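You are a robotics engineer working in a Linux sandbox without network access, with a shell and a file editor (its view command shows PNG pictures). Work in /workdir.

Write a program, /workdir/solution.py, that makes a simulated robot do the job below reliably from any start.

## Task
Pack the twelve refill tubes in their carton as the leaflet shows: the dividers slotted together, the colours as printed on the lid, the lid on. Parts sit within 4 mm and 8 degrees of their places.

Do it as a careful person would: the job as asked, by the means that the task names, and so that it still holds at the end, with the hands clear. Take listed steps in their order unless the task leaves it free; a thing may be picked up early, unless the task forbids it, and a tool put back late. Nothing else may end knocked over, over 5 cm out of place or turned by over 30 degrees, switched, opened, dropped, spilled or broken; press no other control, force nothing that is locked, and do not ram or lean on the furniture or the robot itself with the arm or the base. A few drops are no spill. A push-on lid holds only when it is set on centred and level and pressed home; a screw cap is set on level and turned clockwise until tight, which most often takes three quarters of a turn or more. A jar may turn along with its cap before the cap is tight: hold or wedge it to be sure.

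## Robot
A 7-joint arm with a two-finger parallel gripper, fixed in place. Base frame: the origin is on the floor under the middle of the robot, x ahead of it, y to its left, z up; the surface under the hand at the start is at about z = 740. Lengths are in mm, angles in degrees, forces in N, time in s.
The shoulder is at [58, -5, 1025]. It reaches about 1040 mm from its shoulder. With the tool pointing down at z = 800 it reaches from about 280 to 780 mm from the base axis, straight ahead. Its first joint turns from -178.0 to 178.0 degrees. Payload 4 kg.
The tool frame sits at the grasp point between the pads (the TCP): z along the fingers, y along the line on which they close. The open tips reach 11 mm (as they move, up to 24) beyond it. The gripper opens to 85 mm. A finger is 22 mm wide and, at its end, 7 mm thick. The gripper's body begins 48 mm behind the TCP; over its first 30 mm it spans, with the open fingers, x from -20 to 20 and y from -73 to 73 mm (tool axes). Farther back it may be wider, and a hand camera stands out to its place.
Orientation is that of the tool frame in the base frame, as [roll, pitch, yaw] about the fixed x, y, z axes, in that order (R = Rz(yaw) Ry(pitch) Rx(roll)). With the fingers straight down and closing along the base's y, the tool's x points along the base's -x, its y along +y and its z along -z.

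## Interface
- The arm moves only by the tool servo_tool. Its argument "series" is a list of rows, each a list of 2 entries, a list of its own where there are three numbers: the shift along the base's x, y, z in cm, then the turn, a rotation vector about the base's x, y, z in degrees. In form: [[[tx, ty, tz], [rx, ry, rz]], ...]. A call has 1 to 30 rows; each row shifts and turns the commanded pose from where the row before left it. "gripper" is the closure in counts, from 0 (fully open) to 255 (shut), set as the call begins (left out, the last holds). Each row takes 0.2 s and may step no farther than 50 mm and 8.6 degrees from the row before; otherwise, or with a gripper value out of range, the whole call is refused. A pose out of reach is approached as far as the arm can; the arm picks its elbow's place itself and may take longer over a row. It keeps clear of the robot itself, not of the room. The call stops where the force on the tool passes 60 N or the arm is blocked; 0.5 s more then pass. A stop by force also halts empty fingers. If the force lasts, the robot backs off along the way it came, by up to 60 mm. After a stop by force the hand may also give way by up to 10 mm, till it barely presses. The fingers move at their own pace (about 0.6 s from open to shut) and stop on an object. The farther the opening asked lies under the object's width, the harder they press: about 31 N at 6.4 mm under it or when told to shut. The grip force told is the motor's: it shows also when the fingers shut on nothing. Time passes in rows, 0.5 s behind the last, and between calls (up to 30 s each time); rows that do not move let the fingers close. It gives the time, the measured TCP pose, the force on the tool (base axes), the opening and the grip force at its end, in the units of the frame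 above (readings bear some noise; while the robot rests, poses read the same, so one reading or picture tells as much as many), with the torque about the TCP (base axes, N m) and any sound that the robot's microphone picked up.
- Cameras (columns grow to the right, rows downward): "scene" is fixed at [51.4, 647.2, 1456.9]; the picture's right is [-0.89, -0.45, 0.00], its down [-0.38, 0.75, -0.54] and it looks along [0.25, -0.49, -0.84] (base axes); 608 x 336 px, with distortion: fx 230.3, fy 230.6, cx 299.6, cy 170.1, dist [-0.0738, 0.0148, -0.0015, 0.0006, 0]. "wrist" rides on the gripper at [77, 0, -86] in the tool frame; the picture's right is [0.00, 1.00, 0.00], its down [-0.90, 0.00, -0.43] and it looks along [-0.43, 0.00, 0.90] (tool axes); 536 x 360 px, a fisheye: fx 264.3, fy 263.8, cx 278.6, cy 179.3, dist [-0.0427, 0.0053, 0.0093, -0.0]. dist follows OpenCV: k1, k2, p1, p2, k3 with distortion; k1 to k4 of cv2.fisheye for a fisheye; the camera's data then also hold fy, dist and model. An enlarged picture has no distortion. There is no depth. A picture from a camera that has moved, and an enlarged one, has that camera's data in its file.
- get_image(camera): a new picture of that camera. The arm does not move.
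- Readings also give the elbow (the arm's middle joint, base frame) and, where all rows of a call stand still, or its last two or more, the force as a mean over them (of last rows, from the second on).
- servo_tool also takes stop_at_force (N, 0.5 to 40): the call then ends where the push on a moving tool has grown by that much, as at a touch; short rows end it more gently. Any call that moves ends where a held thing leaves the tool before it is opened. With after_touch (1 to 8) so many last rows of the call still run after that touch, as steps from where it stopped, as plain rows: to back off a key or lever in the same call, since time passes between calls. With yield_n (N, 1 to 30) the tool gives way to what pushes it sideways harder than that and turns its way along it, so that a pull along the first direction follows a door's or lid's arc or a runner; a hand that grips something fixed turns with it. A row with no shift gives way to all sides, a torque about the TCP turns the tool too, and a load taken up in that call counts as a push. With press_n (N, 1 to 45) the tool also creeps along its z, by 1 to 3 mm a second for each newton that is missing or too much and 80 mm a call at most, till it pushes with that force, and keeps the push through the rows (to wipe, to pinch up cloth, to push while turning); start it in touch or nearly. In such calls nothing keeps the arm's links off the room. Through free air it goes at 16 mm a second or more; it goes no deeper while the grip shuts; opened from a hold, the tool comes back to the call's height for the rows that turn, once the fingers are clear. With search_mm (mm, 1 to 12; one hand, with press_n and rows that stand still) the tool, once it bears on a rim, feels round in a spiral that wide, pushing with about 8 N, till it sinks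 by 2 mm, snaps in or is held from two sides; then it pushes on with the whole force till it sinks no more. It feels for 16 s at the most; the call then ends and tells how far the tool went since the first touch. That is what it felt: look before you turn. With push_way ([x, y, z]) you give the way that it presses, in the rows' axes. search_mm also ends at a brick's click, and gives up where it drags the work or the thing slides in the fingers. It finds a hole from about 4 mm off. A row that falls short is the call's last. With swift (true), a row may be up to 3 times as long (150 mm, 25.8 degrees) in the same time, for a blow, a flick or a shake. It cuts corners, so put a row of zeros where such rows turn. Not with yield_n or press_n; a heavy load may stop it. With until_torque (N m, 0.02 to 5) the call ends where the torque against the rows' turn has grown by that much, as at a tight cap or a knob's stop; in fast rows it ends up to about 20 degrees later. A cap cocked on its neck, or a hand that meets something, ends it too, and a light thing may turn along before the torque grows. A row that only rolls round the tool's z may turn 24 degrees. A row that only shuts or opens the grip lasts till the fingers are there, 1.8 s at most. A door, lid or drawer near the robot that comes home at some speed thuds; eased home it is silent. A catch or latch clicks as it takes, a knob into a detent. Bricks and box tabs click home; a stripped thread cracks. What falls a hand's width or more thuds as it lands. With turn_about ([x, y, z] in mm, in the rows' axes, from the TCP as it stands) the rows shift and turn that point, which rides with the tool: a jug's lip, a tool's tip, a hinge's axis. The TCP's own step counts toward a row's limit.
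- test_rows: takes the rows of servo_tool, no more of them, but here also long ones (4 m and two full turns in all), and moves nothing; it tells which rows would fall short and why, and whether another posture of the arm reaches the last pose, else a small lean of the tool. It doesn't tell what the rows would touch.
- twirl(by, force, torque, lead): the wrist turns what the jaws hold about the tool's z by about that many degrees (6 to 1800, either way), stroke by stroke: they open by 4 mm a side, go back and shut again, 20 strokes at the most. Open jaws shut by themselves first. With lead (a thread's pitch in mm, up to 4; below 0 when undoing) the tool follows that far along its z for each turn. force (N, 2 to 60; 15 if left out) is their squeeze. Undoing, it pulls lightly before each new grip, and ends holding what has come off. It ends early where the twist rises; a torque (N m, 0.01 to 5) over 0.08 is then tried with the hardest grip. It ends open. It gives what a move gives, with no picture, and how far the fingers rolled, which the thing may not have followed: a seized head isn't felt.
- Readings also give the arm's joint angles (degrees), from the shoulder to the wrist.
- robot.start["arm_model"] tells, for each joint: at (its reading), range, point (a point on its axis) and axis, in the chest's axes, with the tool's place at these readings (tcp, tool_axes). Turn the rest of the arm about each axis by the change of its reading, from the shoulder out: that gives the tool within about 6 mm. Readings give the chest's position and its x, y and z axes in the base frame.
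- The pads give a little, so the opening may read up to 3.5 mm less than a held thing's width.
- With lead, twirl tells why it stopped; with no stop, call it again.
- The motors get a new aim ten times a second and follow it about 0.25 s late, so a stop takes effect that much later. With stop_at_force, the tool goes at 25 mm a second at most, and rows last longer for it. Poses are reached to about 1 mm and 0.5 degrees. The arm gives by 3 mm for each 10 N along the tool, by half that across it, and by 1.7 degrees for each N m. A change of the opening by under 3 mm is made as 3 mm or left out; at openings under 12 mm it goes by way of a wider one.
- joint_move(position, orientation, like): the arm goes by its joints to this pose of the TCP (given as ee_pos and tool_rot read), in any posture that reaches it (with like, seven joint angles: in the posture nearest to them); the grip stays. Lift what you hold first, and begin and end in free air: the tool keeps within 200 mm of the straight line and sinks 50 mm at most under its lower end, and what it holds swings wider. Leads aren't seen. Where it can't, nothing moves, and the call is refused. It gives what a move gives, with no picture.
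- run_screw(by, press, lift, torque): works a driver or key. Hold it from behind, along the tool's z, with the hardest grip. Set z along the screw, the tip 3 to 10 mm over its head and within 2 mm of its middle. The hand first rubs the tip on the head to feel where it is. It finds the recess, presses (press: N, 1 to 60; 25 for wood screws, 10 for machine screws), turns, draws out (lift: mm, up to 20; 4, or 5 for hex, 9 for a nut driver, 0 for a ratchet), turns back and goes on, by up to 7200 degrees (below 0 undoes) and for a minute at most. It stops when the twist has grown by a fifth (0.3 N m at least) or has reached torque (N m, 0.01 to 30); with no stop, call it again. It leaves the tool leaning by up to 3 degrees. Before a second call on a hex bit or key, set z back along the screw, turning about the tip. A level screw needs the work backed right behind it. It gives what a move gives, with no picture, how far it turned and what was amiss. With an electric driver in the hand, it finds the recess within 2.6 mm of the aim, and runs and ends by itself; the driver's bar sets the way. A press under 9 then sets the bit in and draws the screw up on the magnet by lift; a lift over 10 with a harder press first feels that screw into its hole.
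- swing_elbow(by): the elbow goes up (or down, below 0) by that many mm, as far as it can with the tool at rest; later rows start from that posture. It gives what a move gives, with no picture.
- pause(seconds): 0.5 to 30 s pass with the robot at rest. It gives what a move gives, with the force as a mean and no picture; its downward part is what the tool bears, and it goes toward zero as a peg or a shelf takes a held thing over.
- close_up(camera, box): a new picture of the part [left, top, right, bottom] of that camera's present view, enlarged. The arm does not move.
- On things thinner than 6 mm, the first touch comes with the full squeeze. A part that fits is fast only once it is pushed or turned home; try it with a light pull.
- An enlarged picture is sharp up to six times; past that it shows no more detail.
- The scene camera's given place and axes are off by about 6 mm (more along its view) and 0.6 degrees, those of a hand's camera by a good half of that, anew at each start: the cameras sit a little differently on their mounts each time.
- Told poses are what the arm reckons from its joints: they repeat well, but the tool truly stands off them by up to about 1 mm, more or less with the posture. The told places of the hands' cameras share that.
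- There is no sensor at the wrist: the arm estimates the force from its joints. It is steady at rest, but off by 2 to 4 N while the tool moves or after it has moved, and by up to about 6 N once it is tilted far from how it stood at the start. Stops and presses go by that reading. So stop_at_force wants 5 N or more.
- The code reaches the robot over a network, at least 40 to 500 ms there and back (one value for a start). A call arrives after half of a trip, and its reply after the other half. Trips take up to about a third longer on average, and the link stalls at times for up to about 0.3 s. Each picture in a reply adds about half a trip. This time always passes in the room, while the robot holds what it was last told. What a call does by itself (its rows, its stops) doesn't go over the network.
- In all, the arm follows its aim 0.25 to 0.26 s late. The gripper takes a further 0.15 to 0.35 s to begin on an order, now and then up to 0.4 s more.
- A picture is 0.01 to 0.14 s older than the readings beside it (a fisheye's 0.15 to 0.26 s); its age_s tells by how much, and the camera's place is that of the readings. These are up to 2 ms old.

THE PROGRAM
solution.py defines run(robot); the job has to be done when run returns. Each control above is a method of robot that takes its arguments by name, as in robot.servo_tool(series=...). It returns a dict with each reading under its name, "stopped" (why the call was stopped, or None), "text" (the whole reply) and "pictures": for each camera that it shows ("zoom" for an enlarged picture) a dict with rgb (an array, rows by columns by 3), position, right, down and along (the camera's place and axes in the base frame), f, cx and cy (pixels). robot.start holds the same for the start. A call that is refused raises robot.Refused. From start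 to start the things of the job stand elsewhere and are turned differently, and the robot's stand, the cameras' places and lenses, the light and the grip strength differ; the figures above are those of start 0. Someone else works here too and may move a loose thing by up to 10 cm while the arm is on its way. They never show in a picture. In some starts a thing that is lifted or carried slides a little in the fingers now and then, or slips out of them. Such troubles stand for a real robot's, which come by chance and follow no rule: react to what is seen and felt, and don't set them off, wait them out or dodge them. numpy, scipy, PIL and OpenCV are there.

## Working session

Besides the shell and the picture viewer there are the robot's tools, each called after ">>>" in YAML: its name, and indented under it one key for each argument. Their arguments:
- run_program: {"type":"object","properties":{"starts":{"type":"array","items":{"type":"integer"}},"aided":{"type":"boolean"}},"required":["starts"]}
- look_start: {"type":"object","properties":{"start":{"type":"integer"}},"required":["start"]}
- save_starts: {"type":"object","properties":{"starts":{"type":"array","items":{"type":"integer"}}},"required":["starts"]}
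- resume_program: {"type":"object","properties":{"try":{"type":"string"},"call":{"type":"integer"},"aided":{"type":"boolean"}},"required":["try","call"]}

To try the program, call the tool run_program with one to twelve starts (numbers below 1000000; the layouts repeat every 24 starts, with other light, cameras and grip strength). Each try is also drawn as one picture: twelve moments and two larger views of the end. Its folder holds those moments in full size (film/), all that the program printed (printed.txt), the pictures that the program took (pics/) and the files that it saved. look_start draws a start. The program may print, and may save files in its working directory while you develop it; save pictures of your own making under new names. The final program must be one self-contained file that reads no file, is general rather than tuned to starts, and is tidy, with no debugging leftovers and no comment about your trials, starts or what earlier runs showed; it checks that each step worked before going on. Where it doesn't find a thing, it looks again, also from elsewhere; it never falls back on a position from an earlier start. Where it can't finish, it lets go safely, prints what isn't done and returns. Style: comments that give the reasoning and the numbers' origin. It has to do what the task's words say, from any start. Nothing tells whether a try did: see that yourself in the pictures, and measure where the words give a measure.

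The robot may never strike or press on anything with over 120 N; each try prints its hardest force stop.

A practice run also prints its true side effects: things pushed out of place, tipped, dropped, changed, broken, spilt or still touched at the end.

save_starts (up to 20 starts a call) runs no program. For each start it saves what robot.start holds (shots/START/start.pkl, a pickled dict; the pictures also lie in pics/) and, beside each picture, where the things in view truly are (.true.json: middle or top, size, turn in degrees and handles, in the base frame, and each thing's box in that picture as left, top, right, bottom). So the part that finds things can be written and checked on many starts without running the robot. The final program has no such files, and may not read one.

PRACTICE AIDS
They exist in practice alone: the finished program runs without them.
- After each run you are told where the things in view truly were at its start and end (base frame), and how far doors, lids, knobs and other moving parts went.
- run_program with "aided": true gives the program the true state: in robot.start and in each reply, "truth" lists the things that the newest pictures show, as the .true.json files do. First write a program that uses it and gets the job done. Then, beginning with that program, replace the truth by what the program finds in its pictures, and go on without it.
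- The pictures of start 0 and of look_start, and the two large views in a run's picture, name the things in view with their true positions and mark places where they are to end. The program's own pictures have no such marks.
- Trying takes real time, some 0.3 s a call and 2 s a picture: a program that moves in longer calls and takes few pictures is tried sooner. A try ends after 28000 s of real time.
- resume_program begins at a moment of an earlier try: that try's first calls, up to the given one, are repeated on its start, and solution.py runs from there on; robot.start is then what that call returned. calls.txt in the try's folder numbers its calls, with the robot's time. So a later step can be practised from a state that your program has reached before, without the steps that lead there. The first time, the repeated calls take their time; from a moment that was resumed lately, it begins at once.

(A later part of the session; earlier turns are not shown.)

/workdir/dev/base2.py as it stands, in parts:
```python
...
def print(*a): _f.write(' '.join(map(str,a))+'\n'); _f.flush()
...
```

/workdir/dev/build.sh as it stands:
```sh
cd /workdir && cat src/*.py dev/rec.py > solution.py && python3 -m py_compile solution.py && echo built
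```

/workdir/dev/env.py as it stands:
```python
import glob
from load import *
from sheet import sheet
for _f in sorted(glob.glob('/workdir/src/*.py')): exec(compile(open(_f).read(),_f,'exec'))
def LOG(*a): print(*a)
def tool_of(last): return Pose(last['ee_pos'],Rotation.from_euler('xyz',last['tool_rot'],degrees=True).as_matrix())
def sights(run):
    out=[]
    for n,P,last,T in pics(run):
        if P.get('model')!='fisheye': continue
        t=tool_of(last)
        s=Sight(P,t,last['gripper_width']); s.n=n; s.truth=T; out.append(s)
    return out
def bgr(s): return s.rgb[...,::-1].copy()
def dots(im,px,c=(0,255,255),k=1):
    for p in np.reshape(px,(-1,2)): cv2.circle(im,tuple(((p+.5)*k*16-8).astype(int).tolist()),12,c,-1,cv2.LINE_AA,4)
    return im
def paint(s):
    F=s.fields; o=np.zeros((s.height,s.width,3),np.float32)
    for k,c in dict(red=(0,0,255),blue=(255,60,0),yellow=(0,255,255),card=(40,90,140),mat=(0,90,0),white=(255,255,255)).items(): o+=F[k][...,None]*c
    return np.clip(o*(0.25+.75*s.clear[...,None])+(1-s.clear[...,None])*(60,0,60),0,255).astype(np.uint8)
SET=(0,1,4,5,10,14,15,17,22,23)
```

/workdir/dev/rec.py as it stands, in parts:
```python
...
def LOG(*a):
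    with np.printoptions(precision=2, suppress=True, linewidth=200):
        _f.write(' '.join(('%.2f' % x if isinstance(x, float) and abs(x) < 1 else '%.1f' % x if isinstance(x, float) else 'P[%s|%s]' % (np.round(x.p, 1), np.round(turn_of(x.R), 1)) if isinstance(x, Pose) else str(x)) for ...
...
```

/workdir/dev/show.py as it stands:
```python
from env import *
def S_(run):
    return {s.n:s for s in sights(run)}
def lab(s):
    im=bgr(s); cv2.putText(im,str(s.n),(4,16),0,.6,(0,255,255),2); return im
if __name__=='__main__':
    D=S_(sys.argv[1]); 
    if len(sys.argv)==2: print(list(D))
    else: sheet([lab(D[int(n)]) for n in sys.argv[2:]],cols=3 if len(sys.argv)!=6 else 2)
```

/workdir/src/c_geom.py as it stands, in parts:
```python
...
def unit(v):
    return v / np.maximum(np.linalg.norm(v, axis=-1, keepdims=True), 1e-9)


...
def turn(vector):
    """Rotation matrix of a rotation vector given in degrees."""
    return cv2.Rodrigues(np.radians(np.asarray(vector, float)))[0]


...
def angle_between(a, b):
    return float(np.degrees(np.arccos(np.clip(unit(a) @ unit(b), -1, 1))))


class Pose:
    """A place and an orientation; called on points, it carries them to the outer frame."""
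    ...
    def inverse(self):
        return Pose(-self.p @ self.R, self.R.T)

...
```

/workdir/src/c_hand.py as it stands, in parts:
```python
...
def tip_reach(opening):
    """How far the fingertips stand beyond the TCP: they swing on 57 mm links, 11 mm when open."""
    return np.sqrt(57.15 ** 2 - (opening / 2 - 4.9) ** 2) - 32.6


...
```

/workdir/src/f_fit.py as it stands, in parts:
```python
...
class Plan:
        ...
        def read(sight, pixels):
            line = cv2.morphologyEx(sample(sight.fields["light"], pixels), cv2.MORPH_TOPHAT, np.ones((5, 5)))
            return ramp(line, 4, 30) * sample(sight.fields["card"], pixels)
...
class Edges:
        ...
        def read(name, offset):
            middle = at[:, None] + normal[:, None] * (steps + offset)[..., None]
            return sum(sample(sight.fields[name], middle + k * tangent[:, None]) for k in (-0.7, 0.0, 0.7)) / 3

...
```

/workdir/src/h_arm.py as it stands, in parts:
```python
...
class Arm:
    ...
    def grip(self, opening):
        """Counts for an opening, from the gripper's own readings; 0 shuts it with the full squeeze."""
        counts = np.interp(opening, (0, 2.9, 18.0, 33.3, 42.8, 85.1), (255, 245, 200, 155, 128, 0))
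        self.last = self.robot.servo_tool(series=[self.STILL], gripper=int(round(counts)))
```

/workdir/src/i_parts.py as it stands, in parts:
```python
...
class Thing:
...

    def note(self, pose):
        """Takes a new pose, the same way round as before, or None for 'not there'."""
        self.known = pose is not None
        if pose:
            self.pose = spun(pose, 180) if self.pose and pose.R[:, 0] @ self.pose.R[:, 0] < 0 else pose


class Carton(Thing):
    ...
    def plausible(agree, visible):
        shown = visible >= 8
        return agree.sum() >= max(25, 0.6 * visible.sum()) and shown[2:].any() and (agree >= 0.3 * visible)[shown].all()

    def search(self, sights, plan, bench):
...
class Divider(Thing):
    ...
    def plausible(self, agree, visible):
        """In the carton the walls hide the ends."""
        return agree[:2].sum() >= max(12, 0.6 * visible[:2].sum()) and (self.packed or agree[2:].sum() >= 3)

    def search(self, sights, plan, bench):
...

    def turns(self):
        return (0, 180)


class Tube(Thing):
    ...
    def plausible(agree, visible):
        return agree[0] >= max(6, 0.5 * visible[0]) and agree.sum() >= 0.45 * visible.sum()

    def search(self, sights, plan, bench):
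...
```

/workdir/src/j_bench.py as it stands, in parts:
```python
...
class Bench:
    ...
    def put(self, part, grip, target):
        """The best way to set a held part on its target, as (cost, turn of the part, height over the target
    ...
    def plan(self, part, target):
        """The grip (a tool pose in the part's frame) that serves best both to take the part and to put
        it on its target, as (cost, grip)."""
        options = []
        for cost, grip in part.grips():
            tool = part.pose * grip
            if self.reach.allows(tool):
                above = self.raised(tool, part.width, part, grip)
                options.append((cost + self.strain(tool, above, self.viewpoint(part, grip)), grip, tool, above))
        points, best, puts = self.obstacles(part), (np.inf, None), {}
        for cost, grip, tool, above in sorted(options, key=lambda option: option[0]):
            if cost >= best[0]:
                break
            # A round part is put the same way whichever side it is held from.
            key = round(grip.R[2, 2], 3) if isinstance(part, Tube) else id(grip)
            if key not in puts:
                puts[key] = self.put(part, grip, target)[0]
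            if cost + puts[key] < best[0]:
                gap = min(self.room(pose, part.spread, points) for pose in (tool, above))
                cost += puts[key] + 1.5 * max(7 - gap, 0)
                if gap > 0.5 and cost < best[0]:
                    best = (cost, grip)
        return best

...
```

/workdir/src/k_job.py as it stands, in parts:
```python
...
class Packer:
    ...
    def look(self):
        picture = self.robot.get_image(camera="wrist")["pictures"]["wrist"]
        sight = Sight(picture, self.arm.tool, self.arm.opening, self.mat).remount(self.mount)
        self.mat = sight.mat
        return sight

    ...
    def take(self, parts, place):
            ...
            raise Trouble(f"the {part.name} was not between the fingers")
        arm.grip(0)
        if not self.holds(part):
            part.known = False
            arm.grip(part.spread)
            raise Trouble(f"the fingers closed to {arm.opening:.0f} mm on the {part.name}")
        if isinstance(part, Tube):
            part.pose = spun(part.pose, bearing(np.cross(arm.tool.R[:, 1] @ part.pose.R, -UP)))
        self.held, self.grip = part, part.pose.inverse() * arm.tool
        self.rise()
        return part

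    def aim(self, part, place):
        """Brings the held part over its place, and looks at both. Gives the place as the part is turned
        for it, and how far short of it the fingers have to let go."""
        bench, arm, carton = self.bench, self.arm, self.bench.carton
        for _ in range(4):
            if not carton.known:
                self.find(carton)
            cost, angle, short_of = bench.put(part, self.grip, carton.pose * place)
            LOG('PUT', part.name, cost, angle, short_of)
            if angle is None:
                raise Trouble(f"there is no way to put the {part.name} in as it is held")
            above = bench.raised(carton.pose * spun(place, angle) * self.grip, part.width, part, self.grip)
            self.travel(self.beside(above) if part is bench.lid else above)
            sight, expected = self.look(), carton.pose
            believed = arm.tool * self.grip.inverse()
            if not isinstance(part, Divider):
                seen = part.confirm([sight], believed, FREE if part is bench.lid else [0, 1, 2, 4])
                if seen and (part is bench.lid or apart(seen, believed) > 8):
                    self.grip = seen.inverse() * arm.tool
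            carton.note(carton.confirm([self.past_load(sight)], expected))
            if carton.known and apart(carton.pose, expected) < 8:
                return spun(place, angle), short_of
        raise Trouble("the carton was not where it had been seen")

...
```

```bash
cd /workdir && cat runs/013_start23/log.txt | cut -c1-200 | sed -n '151,290p' | grep -v 'get_image'; cd dev; python3 show.py 013_start23 | head -3
```

```text
  #90 servo 2  t168 552.2 -504.9 874.9 | -174 -32 -92 F 0 0 0 w 2.7 g15 q -27 48 16 74 17 36 -67 
  #91 servo 23 stop=8 t172 552.4 -505.4 826.8 | -173 -32 -93 F 0 0 2 w 2.7 g16 q -26 52 19 77 17 29 -70 stopped in row 16: the force on the tool changed by as much as was asked; the commanded pose now
left 36.3
  #92 servo 6  t174 552.4 -504.4 875.9 | -174 -32 -93 F 0 0 0 w 2.7 g16 q -26 48 17 74 16 36 -67 
PUT short divider 0.77 180 0.00
  #93 servo 2  t175 551.7 -505.4 875.6 | -173 -32 -93 F 0 0 0 w 2.7 g16 q -27 48 17 74 16 35 -67 
  fit carton [-0.83  0.48  0.  ] [ 0.    0.   -0.22] [10 42 17 24] [10 42 17 24] True
  #95 servo 2  t176 552.7 -505.4 874.8 | -174 -32 -93 F 0 0 0 w 2.7 g15 q -26 49 17 74 16 36 -67 
  #96 servo 23 stop=8 t180 553.2 -506.2 826.9 | -173 -32 -93 F 0 0 2 w 2.7 g16 q -25 53 19 76 16 30 -70 stopped in row 16: the force on the tool changed by as much as was asked; the commanded pose now
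left 36.4
  #97 servo 6  t182 553.2 -505.4 875.7 | -174 -31 -93 F 0 0 -1 w 2.7 g15 q -26 49 18 73 15 36 -67 
PRINT Again: the short divider met something 36 mm short of its place
  #98 servo 10  t185 765.6 -329.7 874.7 | -173 -32 -92 F 0 -1 0 w 2.7 g16 q -8 68 20 31 11 68 -79 
  #99 servo 2  t186 766.2 -331.0 874.6 | -173 -32 -92 F 0 0 0 w 2.7 g16 q -9 68 20 30 11 69 -79 
  #100 servo 21 stop=8 t190 767.1 -331.0 799.4 | -173 -31 -93 F 1 0 2 w 2.7 g16 q -8 73 20 34 11 62 -83 
  #101 servo 1 grip=218 t192 766.7 -330.6 797.0 | -174 -31 -93 F 0 0 -1 w 11.9 g0 q -8 73 20 33 11 62 -83 
TAKE short divider P[[ 767.8 -343.4  791.2]|[ 0.   0.  86.8]] 30.3 [-2. 40.  0.]
  #102 servo 1 grip=203 t193 766.6 -330.7 796.7 | -174 -31 -93 F 0 0 0 w 16.7 g0 q -8 73 20 33 11 62 -83 
  #103 servo 30  t200 612.3 -256.9 862.3 | -179 7 6 F 0 0 0 w 16.7 g0 q -32 57 -23 51 22 81 18 
  #104 servo 23  t205 766.2 -326.2 867.0 | 177 40 86 F 0 0 0 w 16.7 g0 q -13 74 -20 24 60 80 87 
  fit short divider [-2.64 -3.42  0.  ] [0.   0.   2.26] [14 14  5  5] [14 14  5  5] True
  #106 servo 2  t206 770.7 -331.1 867.2 | 177 39 89 F 0 0 0 w 16.7 g0 q -14 73 -20 26 60 77 88 
  #107 servo 19 stop=8 t210 770.0 -331.6 796.5 | 177 39 89 F 0 0 0 w 16.7 g0 q -15 77 -18 30 60 71 82 
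  fit short divider [-0.93  0.01  0.  ] [0.  0.  0.1] [14  1  5  0] [14  8  5  0] True
  #109 servo 1 grip=255 t212 770.1 -331.5 797.0 | 177 39 89 F 0 0 1 w 2.7 g16 q -15 77 -18 30 60 71 82 
  #110 servo 8  t214 770.7 -331.1 875.3 | 177 39 89 F 0 0 0 w 2.7 g15 q -14 72 -18 26 58 77 89 
PUT short divider 5.8 180 10.0
  #111 servo 10  t217 552.9 -504.6 875.4 | 176 40 86 F 0 1 0 w 2.7 g16 q -41 51 -18 75 67 51 76 
  fit carton [-0.16  0.37  0.  ] [ 0.    0.   -0.28] [22 40 24 19] [38 40 24 19] True
  #113 servo 2  t218 554.4 -504.3 875.1 | 176 40 86 F 0 1 0 w 2.7 g16 q -41 51 -18 75 67 51 76 
  #114 servo 21 stop=8 t221 555.6 -504.1 828.9 | 177 40 86 F 1 0 2 w 2.7 g15 q -39 55 -15 76 70 48 71 stopped in row 15: the force on the tool changed by as much as was asked; the commanded pose now l
left 38.9
  #115 servo 6  t223 555.0 -505.0 875.3 | 177 39 86 F 0 0 0 w 2.7 g15 q -40 51 -17 74 66 51 77 
PUT short divider 5.8 180 10.0
  #116 servo 2  t224 554.0 -504.6 874.9 | 177 40 86 F 0 0 0 w 2.7 g15 q -40 51 -17 74 66 51 77 
  fit carton [-0.52 -0.58  0.  ] [0.   0.   0.27] [27 38 24 19] [38 40 24 19] True
  #118 servo 2  t226 554.4 -504.0 874.6 | 176 39 86 F 0 0 0 w 2.7 g16 q -41 51 -17 75 66 50 76 
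  #119 servo 21 stop=8 t229 555.3 -503.9 827.9 | 176 40 86 F 0 1 0 w 2.7 g17 q -39 55 -14 76 69 47 71 stopped in row 16: the force on the tool changed by as much as was asked; the commanded pose now l
left 37.9
  #120 servo 6  t231 554.3 -504.0 874.9 | 177 39 86 F 0 0 0 w 2.7 g15 q -40 51 -16 74 65 51 78 
PUT short divider 5.8 180 10.0
  #121 servo 2  t232 554.9 -504.5 875.7 | 176 40 86 F 0 0 0 w 2.7 g16 q -40 51 -16 75 65 50 77 
  fit carton [-0.13 -0.15  0.  ] [0.   0.   0.13] [33 40 24 19] [37 40 24 19] True
  #123 servo 2  t233 555.0 -503.4 875.3 | 176 40 86 F 1 0 -1 w 2.7 g16 q -40 51 -16 75 65 50 76 
  #124 servo 21 stop=8 t238 554.5 -502.9 798.6 | 177 39 87 F 0 0 0 w 2.7 g16 q -38 57 -12 77 70 44 69 
left 8.6
  #125 servo 1 grip=218 t240 554.5 -502.9 798.7 | 177 39 87 F 0 0 0 w 11.9 g0 q -38 57 -12 77 70 44 69 
  #126 servo 6  t242 554.7 -502.9 855.9 | 177 39 87 F 1 0 0 w 11.9 g0 q -40 52 -15 75 67 49 75 
  fit carton [-0.58  1.95  0.  ] [0.   0.   1.93] [28 37 24 17] [37 38 24 18] True
  fit short divider [ 0.96 -0.13  0.  ] [0.   0.   0.33] [14  4  5  0] [14 14  5  5] True
placed [-0.13 -0.96  0.  ]
TAKE short divider P[[ 732.8 -339.2  791.2]|[ 0.   0.  80.9]] 14.7 [-0. 40.  0.]
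  #128 servo 1 grip=203 t243 554.5 -503.0 856.0 | 177 39 87 F 1 0 0 w 16.7 g0 q -40 52 -15 75 67 49 75 
  #129 servo 9  t246 733.0 -343.0 864.2 | -179 40 80 F 1 0 1 w 16.7 g0 q -13 76 -15 18 55 86 86 
  fit short divider [-2.43 -8.06  0.  ] [0.  0.  9.8] [14 14  5  5] [14 14  5  5] True
TAKE short divider P[[ 740.4 -342.9  791.2]|[ 0.   0.  90.7]] 7.2 [  0. -24.   0.]
  #131 servo 30  t253 585.4 -261.7 867.0 | 179 -7 -44 F 0 0 0 w 16.7 g0 q -30 42 -9 79 11 52 -26 
  #132 servo 16  t256 739.8 -335.1 867.8 | 179 -24 -89 F 0 0 0 w 16.7 g0 q -14 70 14 21 9 80 -71 
  fit short divider [-0.35  0.47  0.  ] [0.   0.   0.11] [14 14  5  5] [14 14  5  5] True
  #134 servo 2  t258 740.0 -332.9 868.1 | -179 -24 -89 F 0 0 0 w 16.7 g0 q -14 69 13 24 9 78 -71 
  #135 servo 19 stop=8 t262 739.9 -333.1 799.3 | -179 -24 -89 F 0 0 1 w 16.7 g0 q -13 72 14 30 9 69 -74 
  fit short divider [0.72 0.51 0.  ] [ 0.    0.   -0.13] [14 10  5  0] [14 10  5  0] True
  #137 servo 1 grip=255 t264 739.8 -333.2 799.4 | -179 -23 -89 F 0 0 2 w 2.7 g16 q -14 72 14 30 9 70 -74 
  #138 servo 8  t266 739.9 -333.3 877.9 | -179 -23 -89 F 0 1 0 w 2.7 g15 q -14 69 14 22 9 80 -71 
PUT short divider 0.24 180 0.00
  #139 servo 10  t268 512.0 -506.2 876.9 | 179 -23 -91 F 0 0 0 w 2.7 g16 q -33 48 12 69 11 48 -57 
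  fit carton [0.42 0.78 0.  ] [0.   0.   0.04] [11 42 22 24] [12 42 22 24] True
  #141 servo 2  t270 511.8 -507.0 876.5 | 179 -23 -91 F 0 0 0 w 2.7 g16 q -33 48 12 69 11 48 -57 
  #142 servo 23 stop=8 t275 511.7 -507.4 794.9 | -179 -23 -91 F -1 0 5 w 2.7 g15 q -33 54 13 73 11 37 -59 
left 2.5
  #143 servo 1 grip=218 t277 511.7 -507.3 795.0 | -179 -23 -91 F 0 0 1 w 11.9 g0 q -33 54 14 73 11 37 -59 
  #144 servo 7  t279 511.3 -506.4 851.7 | -179 -23 -91 F 0 0 0 w 11.9 g0 q -33 50 13 71 10 44 -57 
  fit carton [ 0.01 -0.57  0.  ] [0.   0.   0.05] [ 7 43 21 24] [ 7 43 21 24] True
  fit short divider [-0.57 -0.2   0.  ] [0.   0.   0.07] [14 14  5  0] [14 14  5  5] True
placed [-0.2   0.57  0.  ]
TAKE short divider P[[ 701.2 -334.3  791.2]|[ 0.   0.  80.9]] 4.4 [  0. -16.   0.]
  #146 servo 1 grip=203 t280 511.3 -506.4 851.8 | -179 -23 -91 F 0 0 0 w 16.7 g0 q -33 50 13 71 10 44 -57 
  #147 servo 10  t283 702.3 -327.6 865.8 | -179 -15 -99 F 0 0 1 w 16.7 g0 q -17 66 13 28 2 81 -76 
  fit short divider [-0.1  -7.05  0.  ] [0.   0.   9.99] [13 12  0  0] [14 14  5  5] False
TAKE short divider P[[ 669.5 -329.8  791.2]|[ 0.  0. 81.]] 0.47 [0. 0. 0.]
  #149 servo 5  t285 669.8 -330.2 863.7 | -179 0 -99 F 0 0 0 w 16.7 g0 q -27 64 6 31 -5 83 -68 
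  fit yellow tube [-5.26  5.28  0.  ] [0. 0. 0.] [20 17 14] [20 17 14] True
  fit short divider [-1.62 -6.19  0.  ] [0.   0.   9.09] [0 7 5 0] [14 14  5  5] False
TAKE short divider P[[ 637.9 -324.3  791.2]|[ 0.  0. 81.]] 0.22 [0. 0. 0.]
  #151 servo 2  t286 638.0 -324.2 864.1 | 179 0 -99 F 0 0 0 w 16.7 g0 q -27 58 5 45 -5 77 -67 
  fit yellow tube [-6.3   7.66  0.  ] [0. 0. 0.] [20 16 14] [20 16 14] True
  fit short divider [-0.63 -2.2   0.  ] [0.   0.   1.97] [1 3 0 0] [14 14  5  5] False
  #153 servo 17  t291 609.1 -287.1 1059.9 | 179 -35 -27 F 0 -1 0 w 16.7 g0 q -36 20 -11 89 8 35 -6 
search short divider P[[ 675.4 -342.2  791.2]|[ 0.  0. 92.]] 0.77
  fit short divider [-2.1  -1.24  0.  ] [ 0.    0.   -1.05] [14 14  5  5] [14 14  5  5] True
  fit short divider [-0.52 -1.26  0.  ] [ 0.    0.   -1.36] [14 14  5  5] [14 14  5  5] True
  fit short divider [ 1.93 -1.37  0.  ] [ 0.    0.   -1.11] [14 14  5  5] [14 14  5  5] True
TAKE short divider P[[ 708.7 -343.2  791.2]|[ 0.   0.  90.9]] 3.5 [  0. -16.   0.]
  #155 servo 13  t295 708.2 -337.0 866.6 | -179 -15 -89 F 0 0 0 w 16.7 g0 q -18 65 11 31 4 77 -66 
  fit short divider [-0.28  0.61  0.  ] [ 0.   0.  -0.1] [14 14  5  5] [14 14  5  5] True
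  #157 servo 2  t296 708.4 -335.7 866.7 | -180 -16 -89 F 0 0 0 w 16.7 g0 q -18 64 11 32 4 76 -67 
  #158 servo 18 stop=8 t301 708.4 -337.5 798.6 | -180 -16 -89 F 0 0 1 w 16.7 g0 q -18 68 11 37 4 68 -68 
  fit short divider [0.32 0.24 0.  ] [0.  0.  0.2] [14  7  5  0] [14  9  5  0] True
  #160 servo 1 grip=255 t302 708.3 -337.7 798.7 | -179 -15 -89 F 0 0 1 w 2.7 g15 q -18 68 11 37 3 68 -68 
  #161 servo 8  t304 707.9 -337.6 876.8 | -179 -15 -89 F -1 1 1 w 2.7 g16 q -18 64 11 30 3 78 -66 
PUT short divider 0.08 180 0.00
  #162 servo 10  t307 468.0 -509.6 877.0 | -180 -15 -91 F 0 0 0 w 2.7 g16 q -41 47 9 69 5 53 -47 
  fit carton [-0.1   0.21  0.  ] [0.   0.   0.01] [14 42 24 24] [14 42 24 24] True
  #164 servo 2  t308 468.2 -509.4 876.7 | -180 -15 -91 F 0 0 0 w 2.7 g16 q -41 47 9 69 5 53 -47 
  #165 servo 23 stop=8 t313 468.0 -509.8 791.6 | -180 -15 -91 F 0 0 2 w 2.7 g16 q -41 53 9 73 5 42 -48 
left -0.10
  #166 servo 1 grip=218 t314 467.8 -509.7 790.4 | -180 -15 -91 F 0 0 0 w 11.9 g0 q -41 53 9 73 5 42 -48 
  #167 servo 7  t316 467.9 -510.4 856.2 | 180 -15 -91 F 0 0 0 w 11.9 g0 q -42 48 8 70 6 50 -47 
  fit carton [-0.3   0.27  0.  ] [0.   0.   0.01] [ 2 43 24 23] [ 2 43 24 23] True
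  fit short divider [0.9  0.06 0.  ] [0.   0.   0.05] [14 14  5  0] [14 14  5  5] True
placed [ 0.06 -0.9   0.  ]
TAKE short divider P[[ 676.7 -342.7  791.2]|[ 0.   0.  90.6]] 1.8 [ 0. -8.  0.]
  #169 servo 1 grip=203 t318 467.8 -510.3 855.8 | 180 -15 -91 F 0 0 0 w 16.7 g0 q -42 48 8 70 6 50 -47 
  #170 servo 9  t320 677.0 -338.3 865.5 | 179 -8 -89 F 0 0 0 w 16.7 g0 q -23 62 7 36 0 78 -62 
  fit yellow tube [-4.02  2.29  0.  ] [0. 0. 0.] [19 17 14] [19 17 14] True
  fit short divider [-0.05  0.68  0.  ] [0.  0.  0.2] [14 14  5  5] [14 14  5  5] True
  #172 servo 2  t322 675.6 -339.5 865.5 | -179 -8 -89 F 0 0 0 w 16.7 g0 q -23 61 7 37 0 76 -62 
  #173 servo 18 stop=8 t326 676.0 -339.4 799.9 | 179 -8 -89 F 0 0 1 w 16.7 g0 q -23 65 7 41 0 69 -62 
[2, 4, 6, 8, 10, 12, 14, 16, 18, 20, 23, 26, 30, 35, 40, 50, 53, 57, 62, 67, 77, 80, 84, 89, 94, 105, 108, 112, 117, 122, 127, 130, 133, 136, 140, 145, 148, 150, 152, 154, 156, 159, 163, 168, 171, 174, 178, 183, 186, 189, 193, 198, 201, 205, 207, 209, 213, 215, 217, 220, 222, 224, 228, 230, 232, 236]
```

```bash
cd /workdir/dev && cat load.py sheet.py; python3 show.py 013_start5 2 4
```

```text
import pickle,numpy as np,cv2,sys,os
np.set_printoptions(precision=2,suppress=True,linewidth=200)
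def calls(run):
    out=[]
    with open(f'/workdir/runs/{run}/calls.pkl','rb') as f:
        while True:
            try: out.append(pickle.load(f))
            except EOFError: break
    return out
def pics(run):
    """(call number, picture, last reading, truth)"""
    out=[];last=None
    for n,name,kw,r in calls(run):
        if 'ee_pos' in r: last=r
        if n>0:
            for c,P in (r.get('pictures') or {}).items(): out.append((n,P,last,r.get('truth')))
    return out
import sys,cv2,numpy as np
def sheet(files,out='/workdir/tmp/a.png',cols=3,h=None):
    ims=[cv2.imread(f) if isinstance(f,str) else f for f in files]
    if h: ims=[cv2.resize(i,(i.shape[1]*h//i.shape[0],h),interpolation=cv2.INTER_AREA) for i in ims]
    H=max(i.shape[0] for i in ims);W=max(i.shape[1] for i in ims)
    o=np.zeros((H*((len(ims)+cols-1)//cols),W*cols,3),np.uint8)
    for j,i in enumerate(ims):
        y,x=(j//cols)*H,(j%cols)*W; o[y:y+i.shape[0],x:x+i.shape[1]]=i
        if isinstance(files[j],str): cv2.putText(o,files[j].split('/')[-1][:-4],(x+4,y+14),0,0.5,(0,255,255),1)
    cv2.imwrite(out,o)
if __name__=='__main__':
    sheet(sys.argv[2:],cols=int(sys.argv[1]))
```

```bash
cd /workdir/dev && cp ../tmp/a.png ../tmp/b.png; python3 show.py 013_start23 23 26 30 50 84 127
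```

```text
(no output)
```

View /workdir/tmp/a.png

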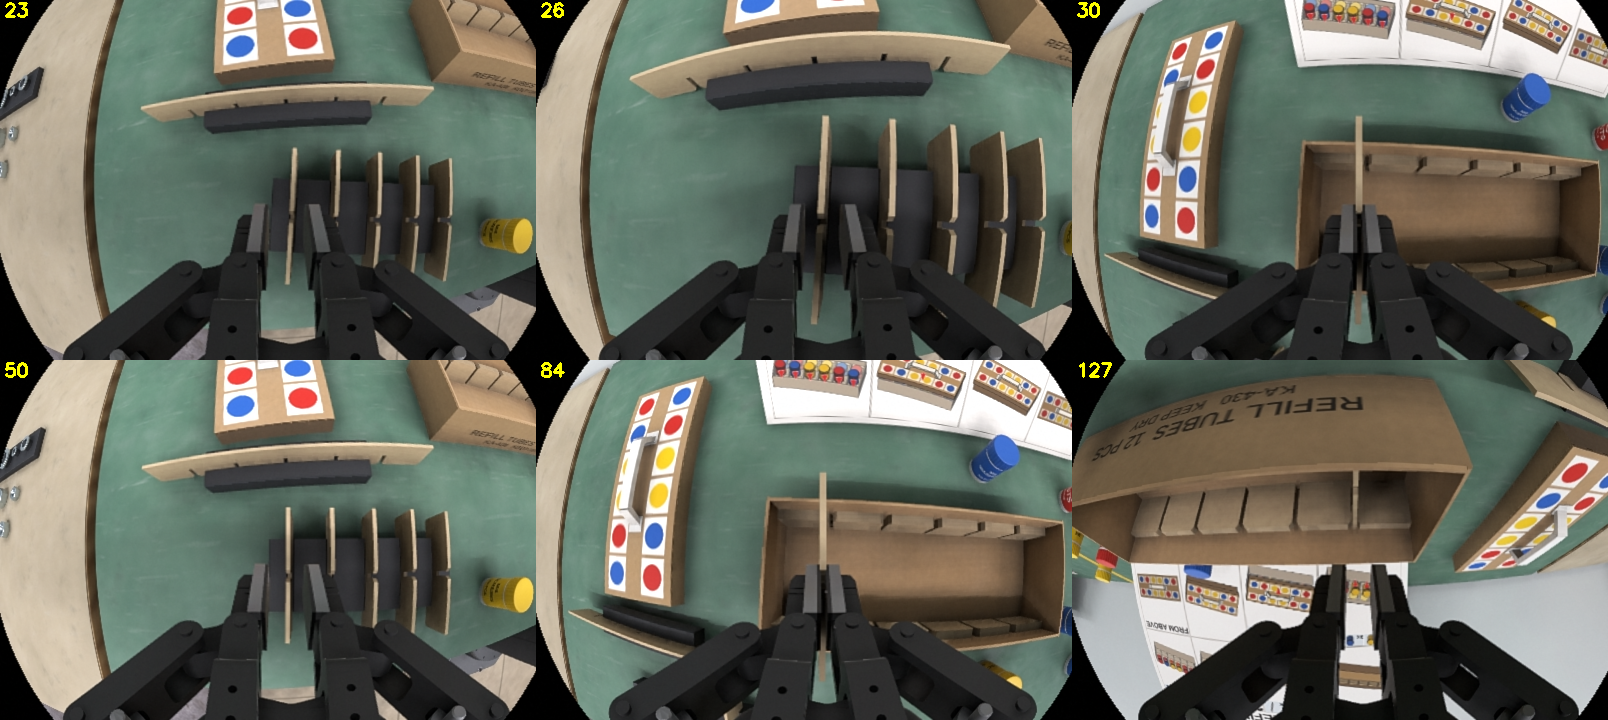

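View /workdir/tmp/b.png

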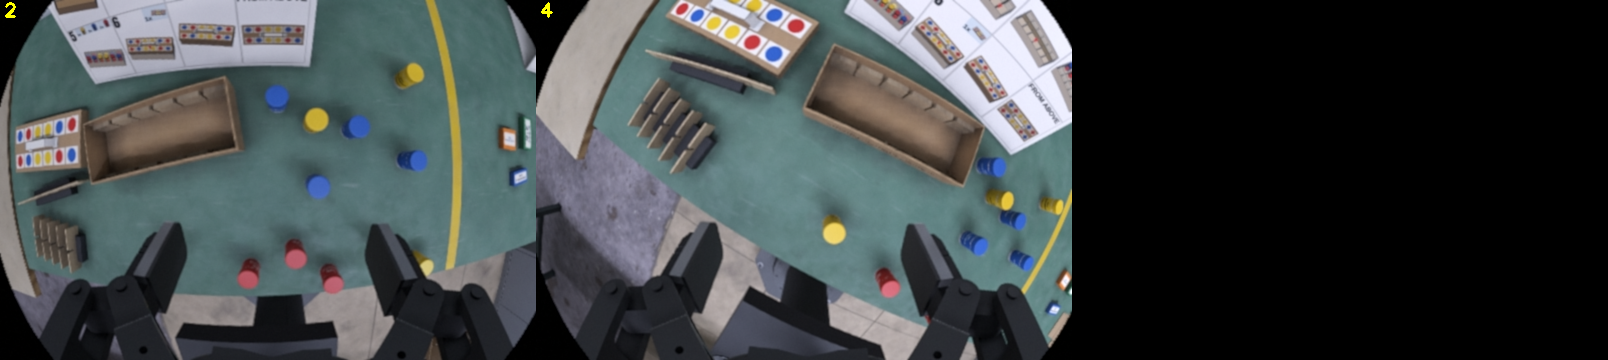

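```bash
cd /workdir && python3 - <<'E'
import re
def sub(f,a,b):
    s=open(f).read(); assert s.count(a)==1,(f,a,s.count(a)); open(f,'w').write(s.replace(a,b))
f='src/i_parts.py'
sub(f,'''        shown = visible >= 8
        return agree.sum() >= max(25, 0.6 * visible.sum()) and shown[2:].any() and (agree >= 0.3 * visible)[shown].all()
''','''        """A side and an end fix it; a rim in front of a lit wall may not show."""
        sharp = agree >= np.maximum(7, 0.5 * visible)
        return agree.sum() >= max(25, 0.55 * visible.sum()) and sharp[:2].any() and sharp[2:].any()
''')
sub(f,'''        """In the carton the walls hide the ends."""
        return agree[:2].sum() >= max(12, 0.6 * visible[:2].sum()) and (self.packed or agree[2:].sum() >= 3)
''','''        """In the carton the walls hide the ends, and from close by they may be out of sight."""
        ends = self.packed or agree[2:].sum() >= 3 or visible[2:].sum() < 5
        return agree[:2].sum() >= max(12, 0.6 * visible[:2].sum()) and ends
''')
sub(f,'''    def turns(self):
        return (0, 180)

''','''    def settled(self, grip):
        """Being flat, it lines up with the pads, however they stood."""
        closing = grip.R[:, 1] * np.sign(grip.R[1, 1])
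        axes = turn(unit(np.cross(closing, (0, 1, 0))) * angle_between(closing, np.array([0, 1.0, 0]))) @ grip.R
        tips = grip((0, 0, tip_reach(self.width))) * (1, 0, 1)
        return Pose(tips - axes[:, 2] * tip_reach(self.width), axes)

    def turns(self):
        return (0, 180)

''')
sub(f,'''    def note(self, pose):
''','''    def settled(self, grip):
        """The grip as it is once the fingers have closed."""
        return grip

    def note(self, pose):
''')
sub(f,'''        return agree[0] >= max(6, 0.5 * visible[0]) and agree.sum() >= 0.45 * visible.sum()
''','''        return agree[0] >= 0.5 * visible[0] and agree.sum() >= max(8, 0.45 * visible.sum())
''')
sub('src/j_bench.py','puts[key] = self.put(part, grip, target)[0]','puts[key] = self.put(part, part.settled(grip), target)[0]')
sub('src/k_job.py','''        self.held, self.grip = part, part.pose.inverse() * arm.tool
''','''        self.held, self.grip = part, part.settled(part.pose.inverse() * arm.tool)
''')
sub('src/k_job.py','''            sight, expected = self.look(), carton.pose
            believed = arm.tool * self.grip.inverse()
''','''            sight, expected = self.look(), carton.pose
            believed = arm.tool * self.grip.inverse()
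            LOG('HELD', self.robot.n, part.name, believed)
''')
E
sh dev/build.sh; cd dev; python3 - <<'E'
from load import *
import glob,json
print(open(glob.glob('/workdir/shots/5/*wrist.true.json')[0] if glob.glob('/workdir/shots/5/*wrist.true.json') else glob.glob('/workdir/shots/5/pics/*wrist.true.json')[0]).read()[:900])
E
```

```text
built
{"time_s": 0.0, "things": [{"name": "tube carton", "centre": [578.0, 160.0, 775.0], "size": [267.0, 107.0, 70.0], "yaw": -83.0, "tilt": 0, "foot_top_z": [740.0, 810.0], "box": [107, 144, 296, 252]}, {"name": "short divider", "centre": [397.0, 539.0, 770.0], "size": [100.0, 3.0, 40.0], "yaw": -10.0, "tilt": 0, "foot_top_z": [750.0, 790.0], "box": [433, 42, 489, 124]}, {"name": "short divider", "centre": [391.0, 507.0, 770.0], "size": [100.0, 3.0, 40.0], "yaw": -10.0, "tilt": 0, "foot_top_z": [750.0, 790.0], "box": [417, 35, 474, 117]}, {"name": "short divider", "centre": [385.0, 476.0, 770.0], "size": [100.0, 3.0, 40.0], "yaw": -10.0, "tilt": 0, "foot_top_z": [750.0, 790.0], "box": [400, 26, 457, 110]}, {"name": "short divider", "centre": [379.0, 445.0, 770.0], "size": [100.0, 3.0, 40.0], "yaw": -10.0, "tilt": 0, "foot_top_z": [750.0, 790.0], "box": [383, 18, 438, 103]}, {"name": "short d
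```

>>> run_program:
  starts: [5,0,23,1,4,22]
  aided: true

```text
start 5: the program ran to its end; ended at 276 s after 140 calls; force stops 0; side effects: none; picture: runs/014_start5/film.png
truly, at the start (base frame, mm): tube carton middle [578.0, 160.0, 775.0], turned -83.0 degrees; short divider middle [397.0, 539.0, 770.0], turned -10.0 degrees; short divider middle [391.0, 507.0, 770.0], turned -10.0 degrees; short divider middle [385.0, 476.0, 770.0], turned -10.0 degrees; short divider middle [379.0, 445.0, 770.0], turned -10.0 degrees; short divider middle [373.0, 413.0, 770.0], turned -10.0 degrees; long divider middle [496.0, 469.0, 770.0], turned -81.0 degrees; red refill tube middle [327.0, -106.0, 770.0], turned -176.0 degrees; blue refill tube middle [513.0, -247.0, 770.0], turned 4.0 degrees; yellow refill tube middle [654.0, -257.0, 770.0], turned 115.0 degrees; yellow refill tube middle [330.0, -271.0, 770.0], turned -76.0 degrees; red refill tube middle [378.0, -48.0, 770.0], turned -41.0 degrees; blue refill tube middle [483.0, -86.0, 770.0], turned -100.0 degrees; blue refill tube middle [566.0, -150.0, 770.0], turned 49.0 degrees; red refill tube middle [371.0, -192.0, 770.0], turned 103.0 degrees; yellow refill tube middle [383.0, 157.0, 770.0], turned 157.0 degrees
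truly, at the end (base frame, mm): tube carton middle [580.0, 161.0, 775.0], turned -83.0 degrees; short divider middle [591.0, 74.0, 763.0], turned 7.0 degrees; short divider middle [586.0, 117.0, 763.0], turned 7.0 degrees; short divider middle [581.0, 161.0, 763.0], turned 7.0 degrees; short divider middle [575.0, 205.0, 763.0], turned 7.0 degrees; short divider middle [570.0, 249.0, 763.0], turned 7.0 degrees; long divider middle [581.0, 161.0, 763.0], turned -83.0 degrees; red refill tube middle [327.0, -106.0, 770.0], turned -176.0 degrees; blue refill tube middle [513.0, -247.0, 770.0], turned 4.0 degrees; yellow refill tube middle [654.0, -257.0, 770.0], turned 115.0 degrees; yellow refill tube middle [330.0, -271.0, 770.0], turned -76.0 degrees; red refill tube middle [378.0, -48.0, 770.0], turned -41.0 degrees; blue refill tube middle [483.0, -86.0, 770.0], turned -100.0 degrees; blue refill tube middle [566.0, -150.0, 770.0], turned 49.0 degrees; red refill tube middle [371.0, -192.0, 770.0], turned 103.0 degrees; yellow refill tube middle [383.0, 157.0, 770.0], turned 157.0 degrees
Again: the red tube was not between the fingers
Again: the red tube was not between the fingers
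Again: the red tube was not between the fingers
Again: the red tube slipped out of the fingers
Again: the red tube was not between the fingers
Not done: a red tube could not be put in

start 0: the program ran to its end; ended at 718 s after 364 calls; force stops 0; side effects: none; picture: runs/014_start0/film.png
truly, at the start (base frame, mm): tube carton middle [468.0, 501.0, 775.0], turned -47.0 degrees; short divider middle [149.0, 510.0, 770.0], turned 64.0 degrees; short divider middle [177.0, 496.0, 770.0], turned 64.0 degrees; short divider middle [206.0, 482.0, 770.0], turned 64.0 degrees; short divider middle [235.0, 468.0, 770.0], turned 64.0 degrees; short divider middle [264.0, 454.0, 770.0], turned 64.0 degrees; long divider middle [201.0, 640.0, 770.0], turned -45.0 degrees; red refill tube middle [595.0, 362.0, 770.0], turned 30.0 degrees; blue refill tube middle [668.0, 13.0, 770.0], turned -82.0 degrees; yellow refill tube middle [827.0, 397.0, 770.0], turned -45.0 degrees; yellow refill tube middle [441.0, 320.0, 770.0], turned -85.0 degrees; red refill tube middle [409.0, 391.0, 770.0], turned 156.0 degrees; blue refill tube middle [716.0, 138.0, 770.0], turned 23.0 degrees; blue refill tube middle [560.0, 216.0, 770.0], turned -140.0 degrees; red refill tube middle [499.0, 112.0, 770.0], turned 149.0 degrees; yellow refill tube middle [333.0, 312.0, 770.0], turned 88.0 degrees
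truly, at the end (base frame, mm): tube carton middle [467.0, 500.0, 775.0], turned -46.0 degrees; tube carton lid middle [467.0, 500.0, 812.0], turned -46.0 degrees; leaflet middle [631.0, 606.0, 873.0], turned -45.0 degrees; short divider holder middle [207.0, 482.0, 752.0], turned 64.0 degrees; long divider holder middle [201.0, 640.0, 752.0], turned -45.0 degrees
Again: the yellow tube slipped out of the fingers
Again: the carton was not where it had been seen
Again: the blue tube slipped out of the fingers

start 23: the program ran to its end; ended at 107 s after 48 calls; force stops 0; side effects: none; picture: runs/014_start23/film.png
truly, at the start (base frame, mm): tube carton middle [460.0, -511.0, 775.0], turned 177.0 degrees; short divider middle [764.0, -343.0, 770.0], turned -99.0 degrees; short divider middle [732.0, -338.0, 770.0], turned -99.0 degrees; short divider middle [701.0, -333.0, 770.0], turned -99.0 degrees; short divider middle [669.0, -329.0, 770.0], turned -99.0 degrees; short divider middle [637.0, -324.0, 770.0], turned -99.0 degrees; long divider middle [759.0, -443.0, 770.0], turned 177.0 degrees; red refill tube middle [35.0, -308.0, 770.0], turned 4.0 degrees; blue refill tube middle [43.0, -496.0, 770.0], turned 25.0 degrees; yellow refill tube middle [384.0, -403.0, 770.0], turned 143.0 degrees; yellow refill tube middle [173.0, -564.0, 770.0], turned 4.0 degrees; red refill tube middle [175.0, -492.0, 770.0], turned -179.0 degrees; blue refill tube middle [215.0, -376.0, 770.0], turned -77.0 degrees; blue refill tube middle [280.0, -454.0, 770.0], turned -63.0 degrees; red refill tube middle [115.0, -410.0, 770.0], turned 66.0 degrees; yellow refill tube middle [554.0, -294.0, 770.0], turned -33.0 degrees
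truly, at the end (base frame, mm): tube carton middle [460.0, -511.0, 775.0], turned 177.0 degrees; short divider middle [764.0, -343.0, 770.0], turned -99.0 degrees; short divider middle [732.0, -338.0, 770.0], turned -99.0 degrees; short divider middle [701.0, -333.0, 770.0], turned -99.0 degrees; short divider middle [669.0, -329.0, 770.0], turned -99.0 degrees; short divider middle [637.0, -324.0, 770.0], turned -99.0 degrees; long divider middle [759.0, -443.0, 770.0], turned 177.0 degrees; red refill tube middle [35.0, -308.0, 770.0], turned 4.0 degrees; blue refill tube middle [43.0, -496.0, 770.0], turned 25.0 degrees; yellow refill tube middle [384.0, -403.0, 770.0], turned 143.0 degrees; yellow refill tube middle [173.0, -564.0, 770.0], turned 4.0 degrees; red refill tube middle [175.0, -492.0, 770.0], turned -179.0 degrees; blue refill tube middle [215.0, -376.0, 770.0], turned -77.0 degrees; blue refill tube middle [280.0, -454.0, 770.0], turned -63.0 degrees; red refill tube middle [115.0, -410.0, 770.0], turned 66.0 degrees; yellow refill tube middle [554.0, -294.0, 770.0], turned -33.0 degrees
Not done: the lid was not found

start 1: the program ran to its end; ended at 671 s after 342 calls; force stops 0; side effects: tc lid is still touched; picture: runs/014_start1/film.png
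truly, at the start (base frame, mm): tube carton middle [350.0, 546.0, 775.0], turned -42.0 degrees; short divider middle [-45.0, 734.0, 770.0], turned 39.0 degrees; short divider middle [-24.0, 709.0, 770.0], turned 39.0 degrees; short divider middle [-4.0, 684.0, 770.0], turned 39.0 degrees; short divider middle [16.0, 660.0, 770.0], turned 39.0 degrees; short divider middle [37.0, 635.0, 770.0], turned 39.0 degrees; long divider middle [94.0, 766.0, 770.0], turned -43.0 degrees; red refill tube middle [357.0, 687.0, 770.0], turned -10.0 degrees; blue refill tube middle [642.0, 443.0, 770.0], turned 38.0 degrees; yellow refill tube middle [332.0, 420.0, 770.0], turned -151.0 degrees; yellow refill tube middle [534.0, 501.0, 770.0], turned 7.0 degrees; red refill tube middle [698.0, 312.0, 770.0], turned -7.0 degrees; blue refill tube middle [180.0, 541.0, 770.0], turned -157.0 degrees; blue refill tube middle [234.0, 414.0, 770.0], turned 69.0 degrees; red refill tube middle [301.0, 342.0, 770.0], turned 154.0 degrees; yellow refill tube middle [621.0, 212.0, 770.0], turned -41.0 degrees
truly, at the end (base frame, mm): tube carton middle [352.0, 549.0, 775.0], turned -41.0 degrees; short divider middle [419.0, 492.0, 763.0], turned 49.0 degrees; long divider middle [353.0, 550.0, 763.0], turned -41.0 degrees; blue refill tube middle [417.0, 522.0, 773.0], turned 7.0 degrees; yellow refill tube middle [382.0, 551.0, 773.0], turned -35.0 degrees; red refill tube middle [256.0, 607.0, 773.0], turned 98.0 degrees; blue refill tube middle [288.0, 642.0, 773.0], turned 130.0 degrees; red refill tube middle [448.0, 492.0, 773.0], turned -130.0 degrees; blue refill tube middle [423.0, 460.0, 773.0], turned -24.0 degrees; red refill tube middle [390.0, 488.0, 773.0], turned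 -98.0 degrees; tube carton lid middle [144.0, 929.0, 766.0], turned -42.0 degrees; long divider holder middle [94.0, 767.0, 752.0], turned -43.0 degrees; short divider holder middle [-4.0, 684.0, 752.0], turned 39.0 degrees; leaflet middle [489.0, 825.0, 873.0], turned -55.0 degrees
Again: the lid was not between the fingers
Again: the lid was not between the fingers
Again: the lid was not between the fingers
Again: the lid was not between the fingers
Again: the lid was not between the fingers
Not done: a lid could not be put in

start 4: the program ran to its end; ended at 425 s after 232 calls; force stops 0; side effects: tc long is still touched; picture: runs/014_start4/film.png
truly, at the start (base frame, mm): tube carton middle [314.0, 519.0, 775.0], turned 39.0 degrees; short divider middle [35.0, 663.0, 770.0], turned 47.0 degrees; short divider middle [58.0, 641.0, 770.0], turned 47.0 degrees; short divider middle [82.0, 620.0, 770.0], turned 47.0 degrees; short divider middle [105.0, 598.0, 770.0], turned 47.0 degrees; short divider middle [129.0, 576.0, 770.0], turned 47.0 degrees; long divider middle [133.0, 710.0, 770.0], turned -48.0 degrees; red refill tube middle [488.0, 217.0, 770.0], turned 41.0 degrees; blue refill tube middle [808.0, 396.0, 770.0], turned -51.0 degrees; yellow refill tube middle [552.0, 186.0, 770.0], turned -19.0 degrees; yellow refill tube middle [650.0, 157.0, 770.0], turned 139.0 degrees; red refill tube middle [479.0, 489.0, 770.0], turned 55.0 degrees; blue refill tube middle [452.0, 389.0, 770.0], turned -17.0 degrees; blue refill tube middle [593.0, 245.0, 770.0], turned 35.0 degrees; red refill tube middle [572.0, 389.0, 770.0], turned -78.0 degrees; yellow refill tube middle [546.0, 275.0, 770.0], turned 143.0 degrees
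truly, at the end (base frame, mm): tube carton middle [316.0, 520.0, 775.0], turned 38.0 degrees; short divider middle [247.0, 465.0, 763.0], turned 128.0 degrees; short divider middle [281.0, 492.0, 763.0], turned 128.0 degrees; short divider middle [316.0, 519.0, 763.0], turned 128.0 degrees; short divider middle [350.0, 547.0, 763.0], turned 128.0 degrees; short divider middle [385.0, 574.0, 763.0], turned 128.0 degrees; long divider middle [316.0, 519.0, 848.0], turned -142.0 degrees; red refill tube middle [488.0, 217.0, 770.0], turned 41.0 degrees; blue refill tube middle [808.0, 396.0, 770.0], turned -51.0 degrees; yellow refill tube middle [552.0, 186.0, 770.0], turned -19.0 degrees; red refill tube middle [479.0, 489.0, 770.0], turned 55.0 degrees; blue refill tube middle [452.0, 389.0, 770.0], turned -17.0 degrees; blue refill tube middle [593.0, 245.0, 770.0], turned 35.0 degrees; red refill tube middle [572.0, 389.0, 770.0], turned -78.0 degrees; yellow refill tube middle [546.0, 275.0, 770.0], turned 143.0 degrees; yellow refill tube middle [780.0, 162.0, 770.0], turned 69.0 degrees
Again: the carton was not where it had been seen
Again: the carton was not where it had been seen
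Again: the carton was not where it had been seen
Again: the carton was not where it had been seen
Again: the carton was not where it had been seen
Not done: a long divider could not be put in

start 22: the program ran to its end; ended at 732 s after 374 calls; force stops 0; side effects: tc lid is still touched; picture: runs/014_start22/film.png
truly, at the start (base frame, mm): tube carton middle [525.0, 465.0, 775.0], turned 128.0 degrees; short divider middle [90.0, 618.0, 770.0], turned 58.0 degrees; short divider middle [117.0, 601.0, 770.0], turned 58.0 degrees; short divider middle [144.0, 584.0, 770.0], turned 58.0 degrees; short divider middle [171.0, 567.0, 770.0], turned 58.0 degrees; short divider middle [198.0, 550.0, 770.0], turned 58.0 degrees; long divider middle [271.0, 617.0, 770.0], turned -42.0 degrees; red refill tube middle [421.0, 612.0, 770.0], turned -143.0 degrees; blue refill tube middle [656.0, 324.0, 770.0], turned -34.0 degrees; yellow refill tube middle [285.0, 501.0, 770.0], turned -68.0 degrees; yellow refill tube middle [726.0, 142.0, 770.0], turned 87.0 degrees; red refill tube middle [440.0, 263.0, 770.0], turned 35.0 degrees; blue refill tube middle [704.0, 217.0, 770.0], turned -104.0 degrees; blue refill tube middle [624.0, 173.0, 770.0], turned 157.0 degrees; red refill tube middle [691.0, 27.0, 770.0], turned 103.0 degrees; yellow refill tube middle [354.0, 421.0, 770.0], turned 41.0 degrees
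truly, at the end (base frame, mm): tube carton middle [522.0, 464.0, 775.0], turned 129.0 degrees; short divider middle [577.0, 394.0, 763.0], turned 39.0 degrees; short divider middle [549.0, 429.0, 763.0], turned 39.0 degrees; long divider middle [522.0, 464.0, 763.0], turned -51.0 degrees; yellow refill tube middle [518.0, 433.0, 773.0], turned -89.0 degrees; yellow refill tube middle [525.0, 495.0, 773.0], turned 87.0 degrees; blue refill tube middle [582.0, 428.0, 773.0], turned -84.0 degrees; blue refill tube middle [574.0, 364.0, 773.0], turned -115.0 degrees; red refill tube middle [546.0, 398.0, 773.0], turned 140.0 degrees; yellow refill tube middle [554.0, 460.0, 773.0], turned 156.0 degrees; red refill tube middle [607.0, 392.0, 773.0], turned 76.0 degrees; tube carton lid middle [348.0, 865.0, 766.0], turned -46.0 degrees; long divider holder middle [271.0, 617.0, 752.0], turned -43.0 degrees; short divider holder middle [146.0, 583.0, 752.0], turned 57.0 degrees; leaflet middle [753.0, 655.0, 873.0], turned -48.0 degrees
Again: the yellow tube met something 16 mm short of its place
Again: the lid was not between the fingers
Again: the lid was not between the fingers
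Again: the lid was not between the fingers
Again: the lid was not between the fingers
Again: the lid was not between the fingers
Not done: a lid could not be put in
```

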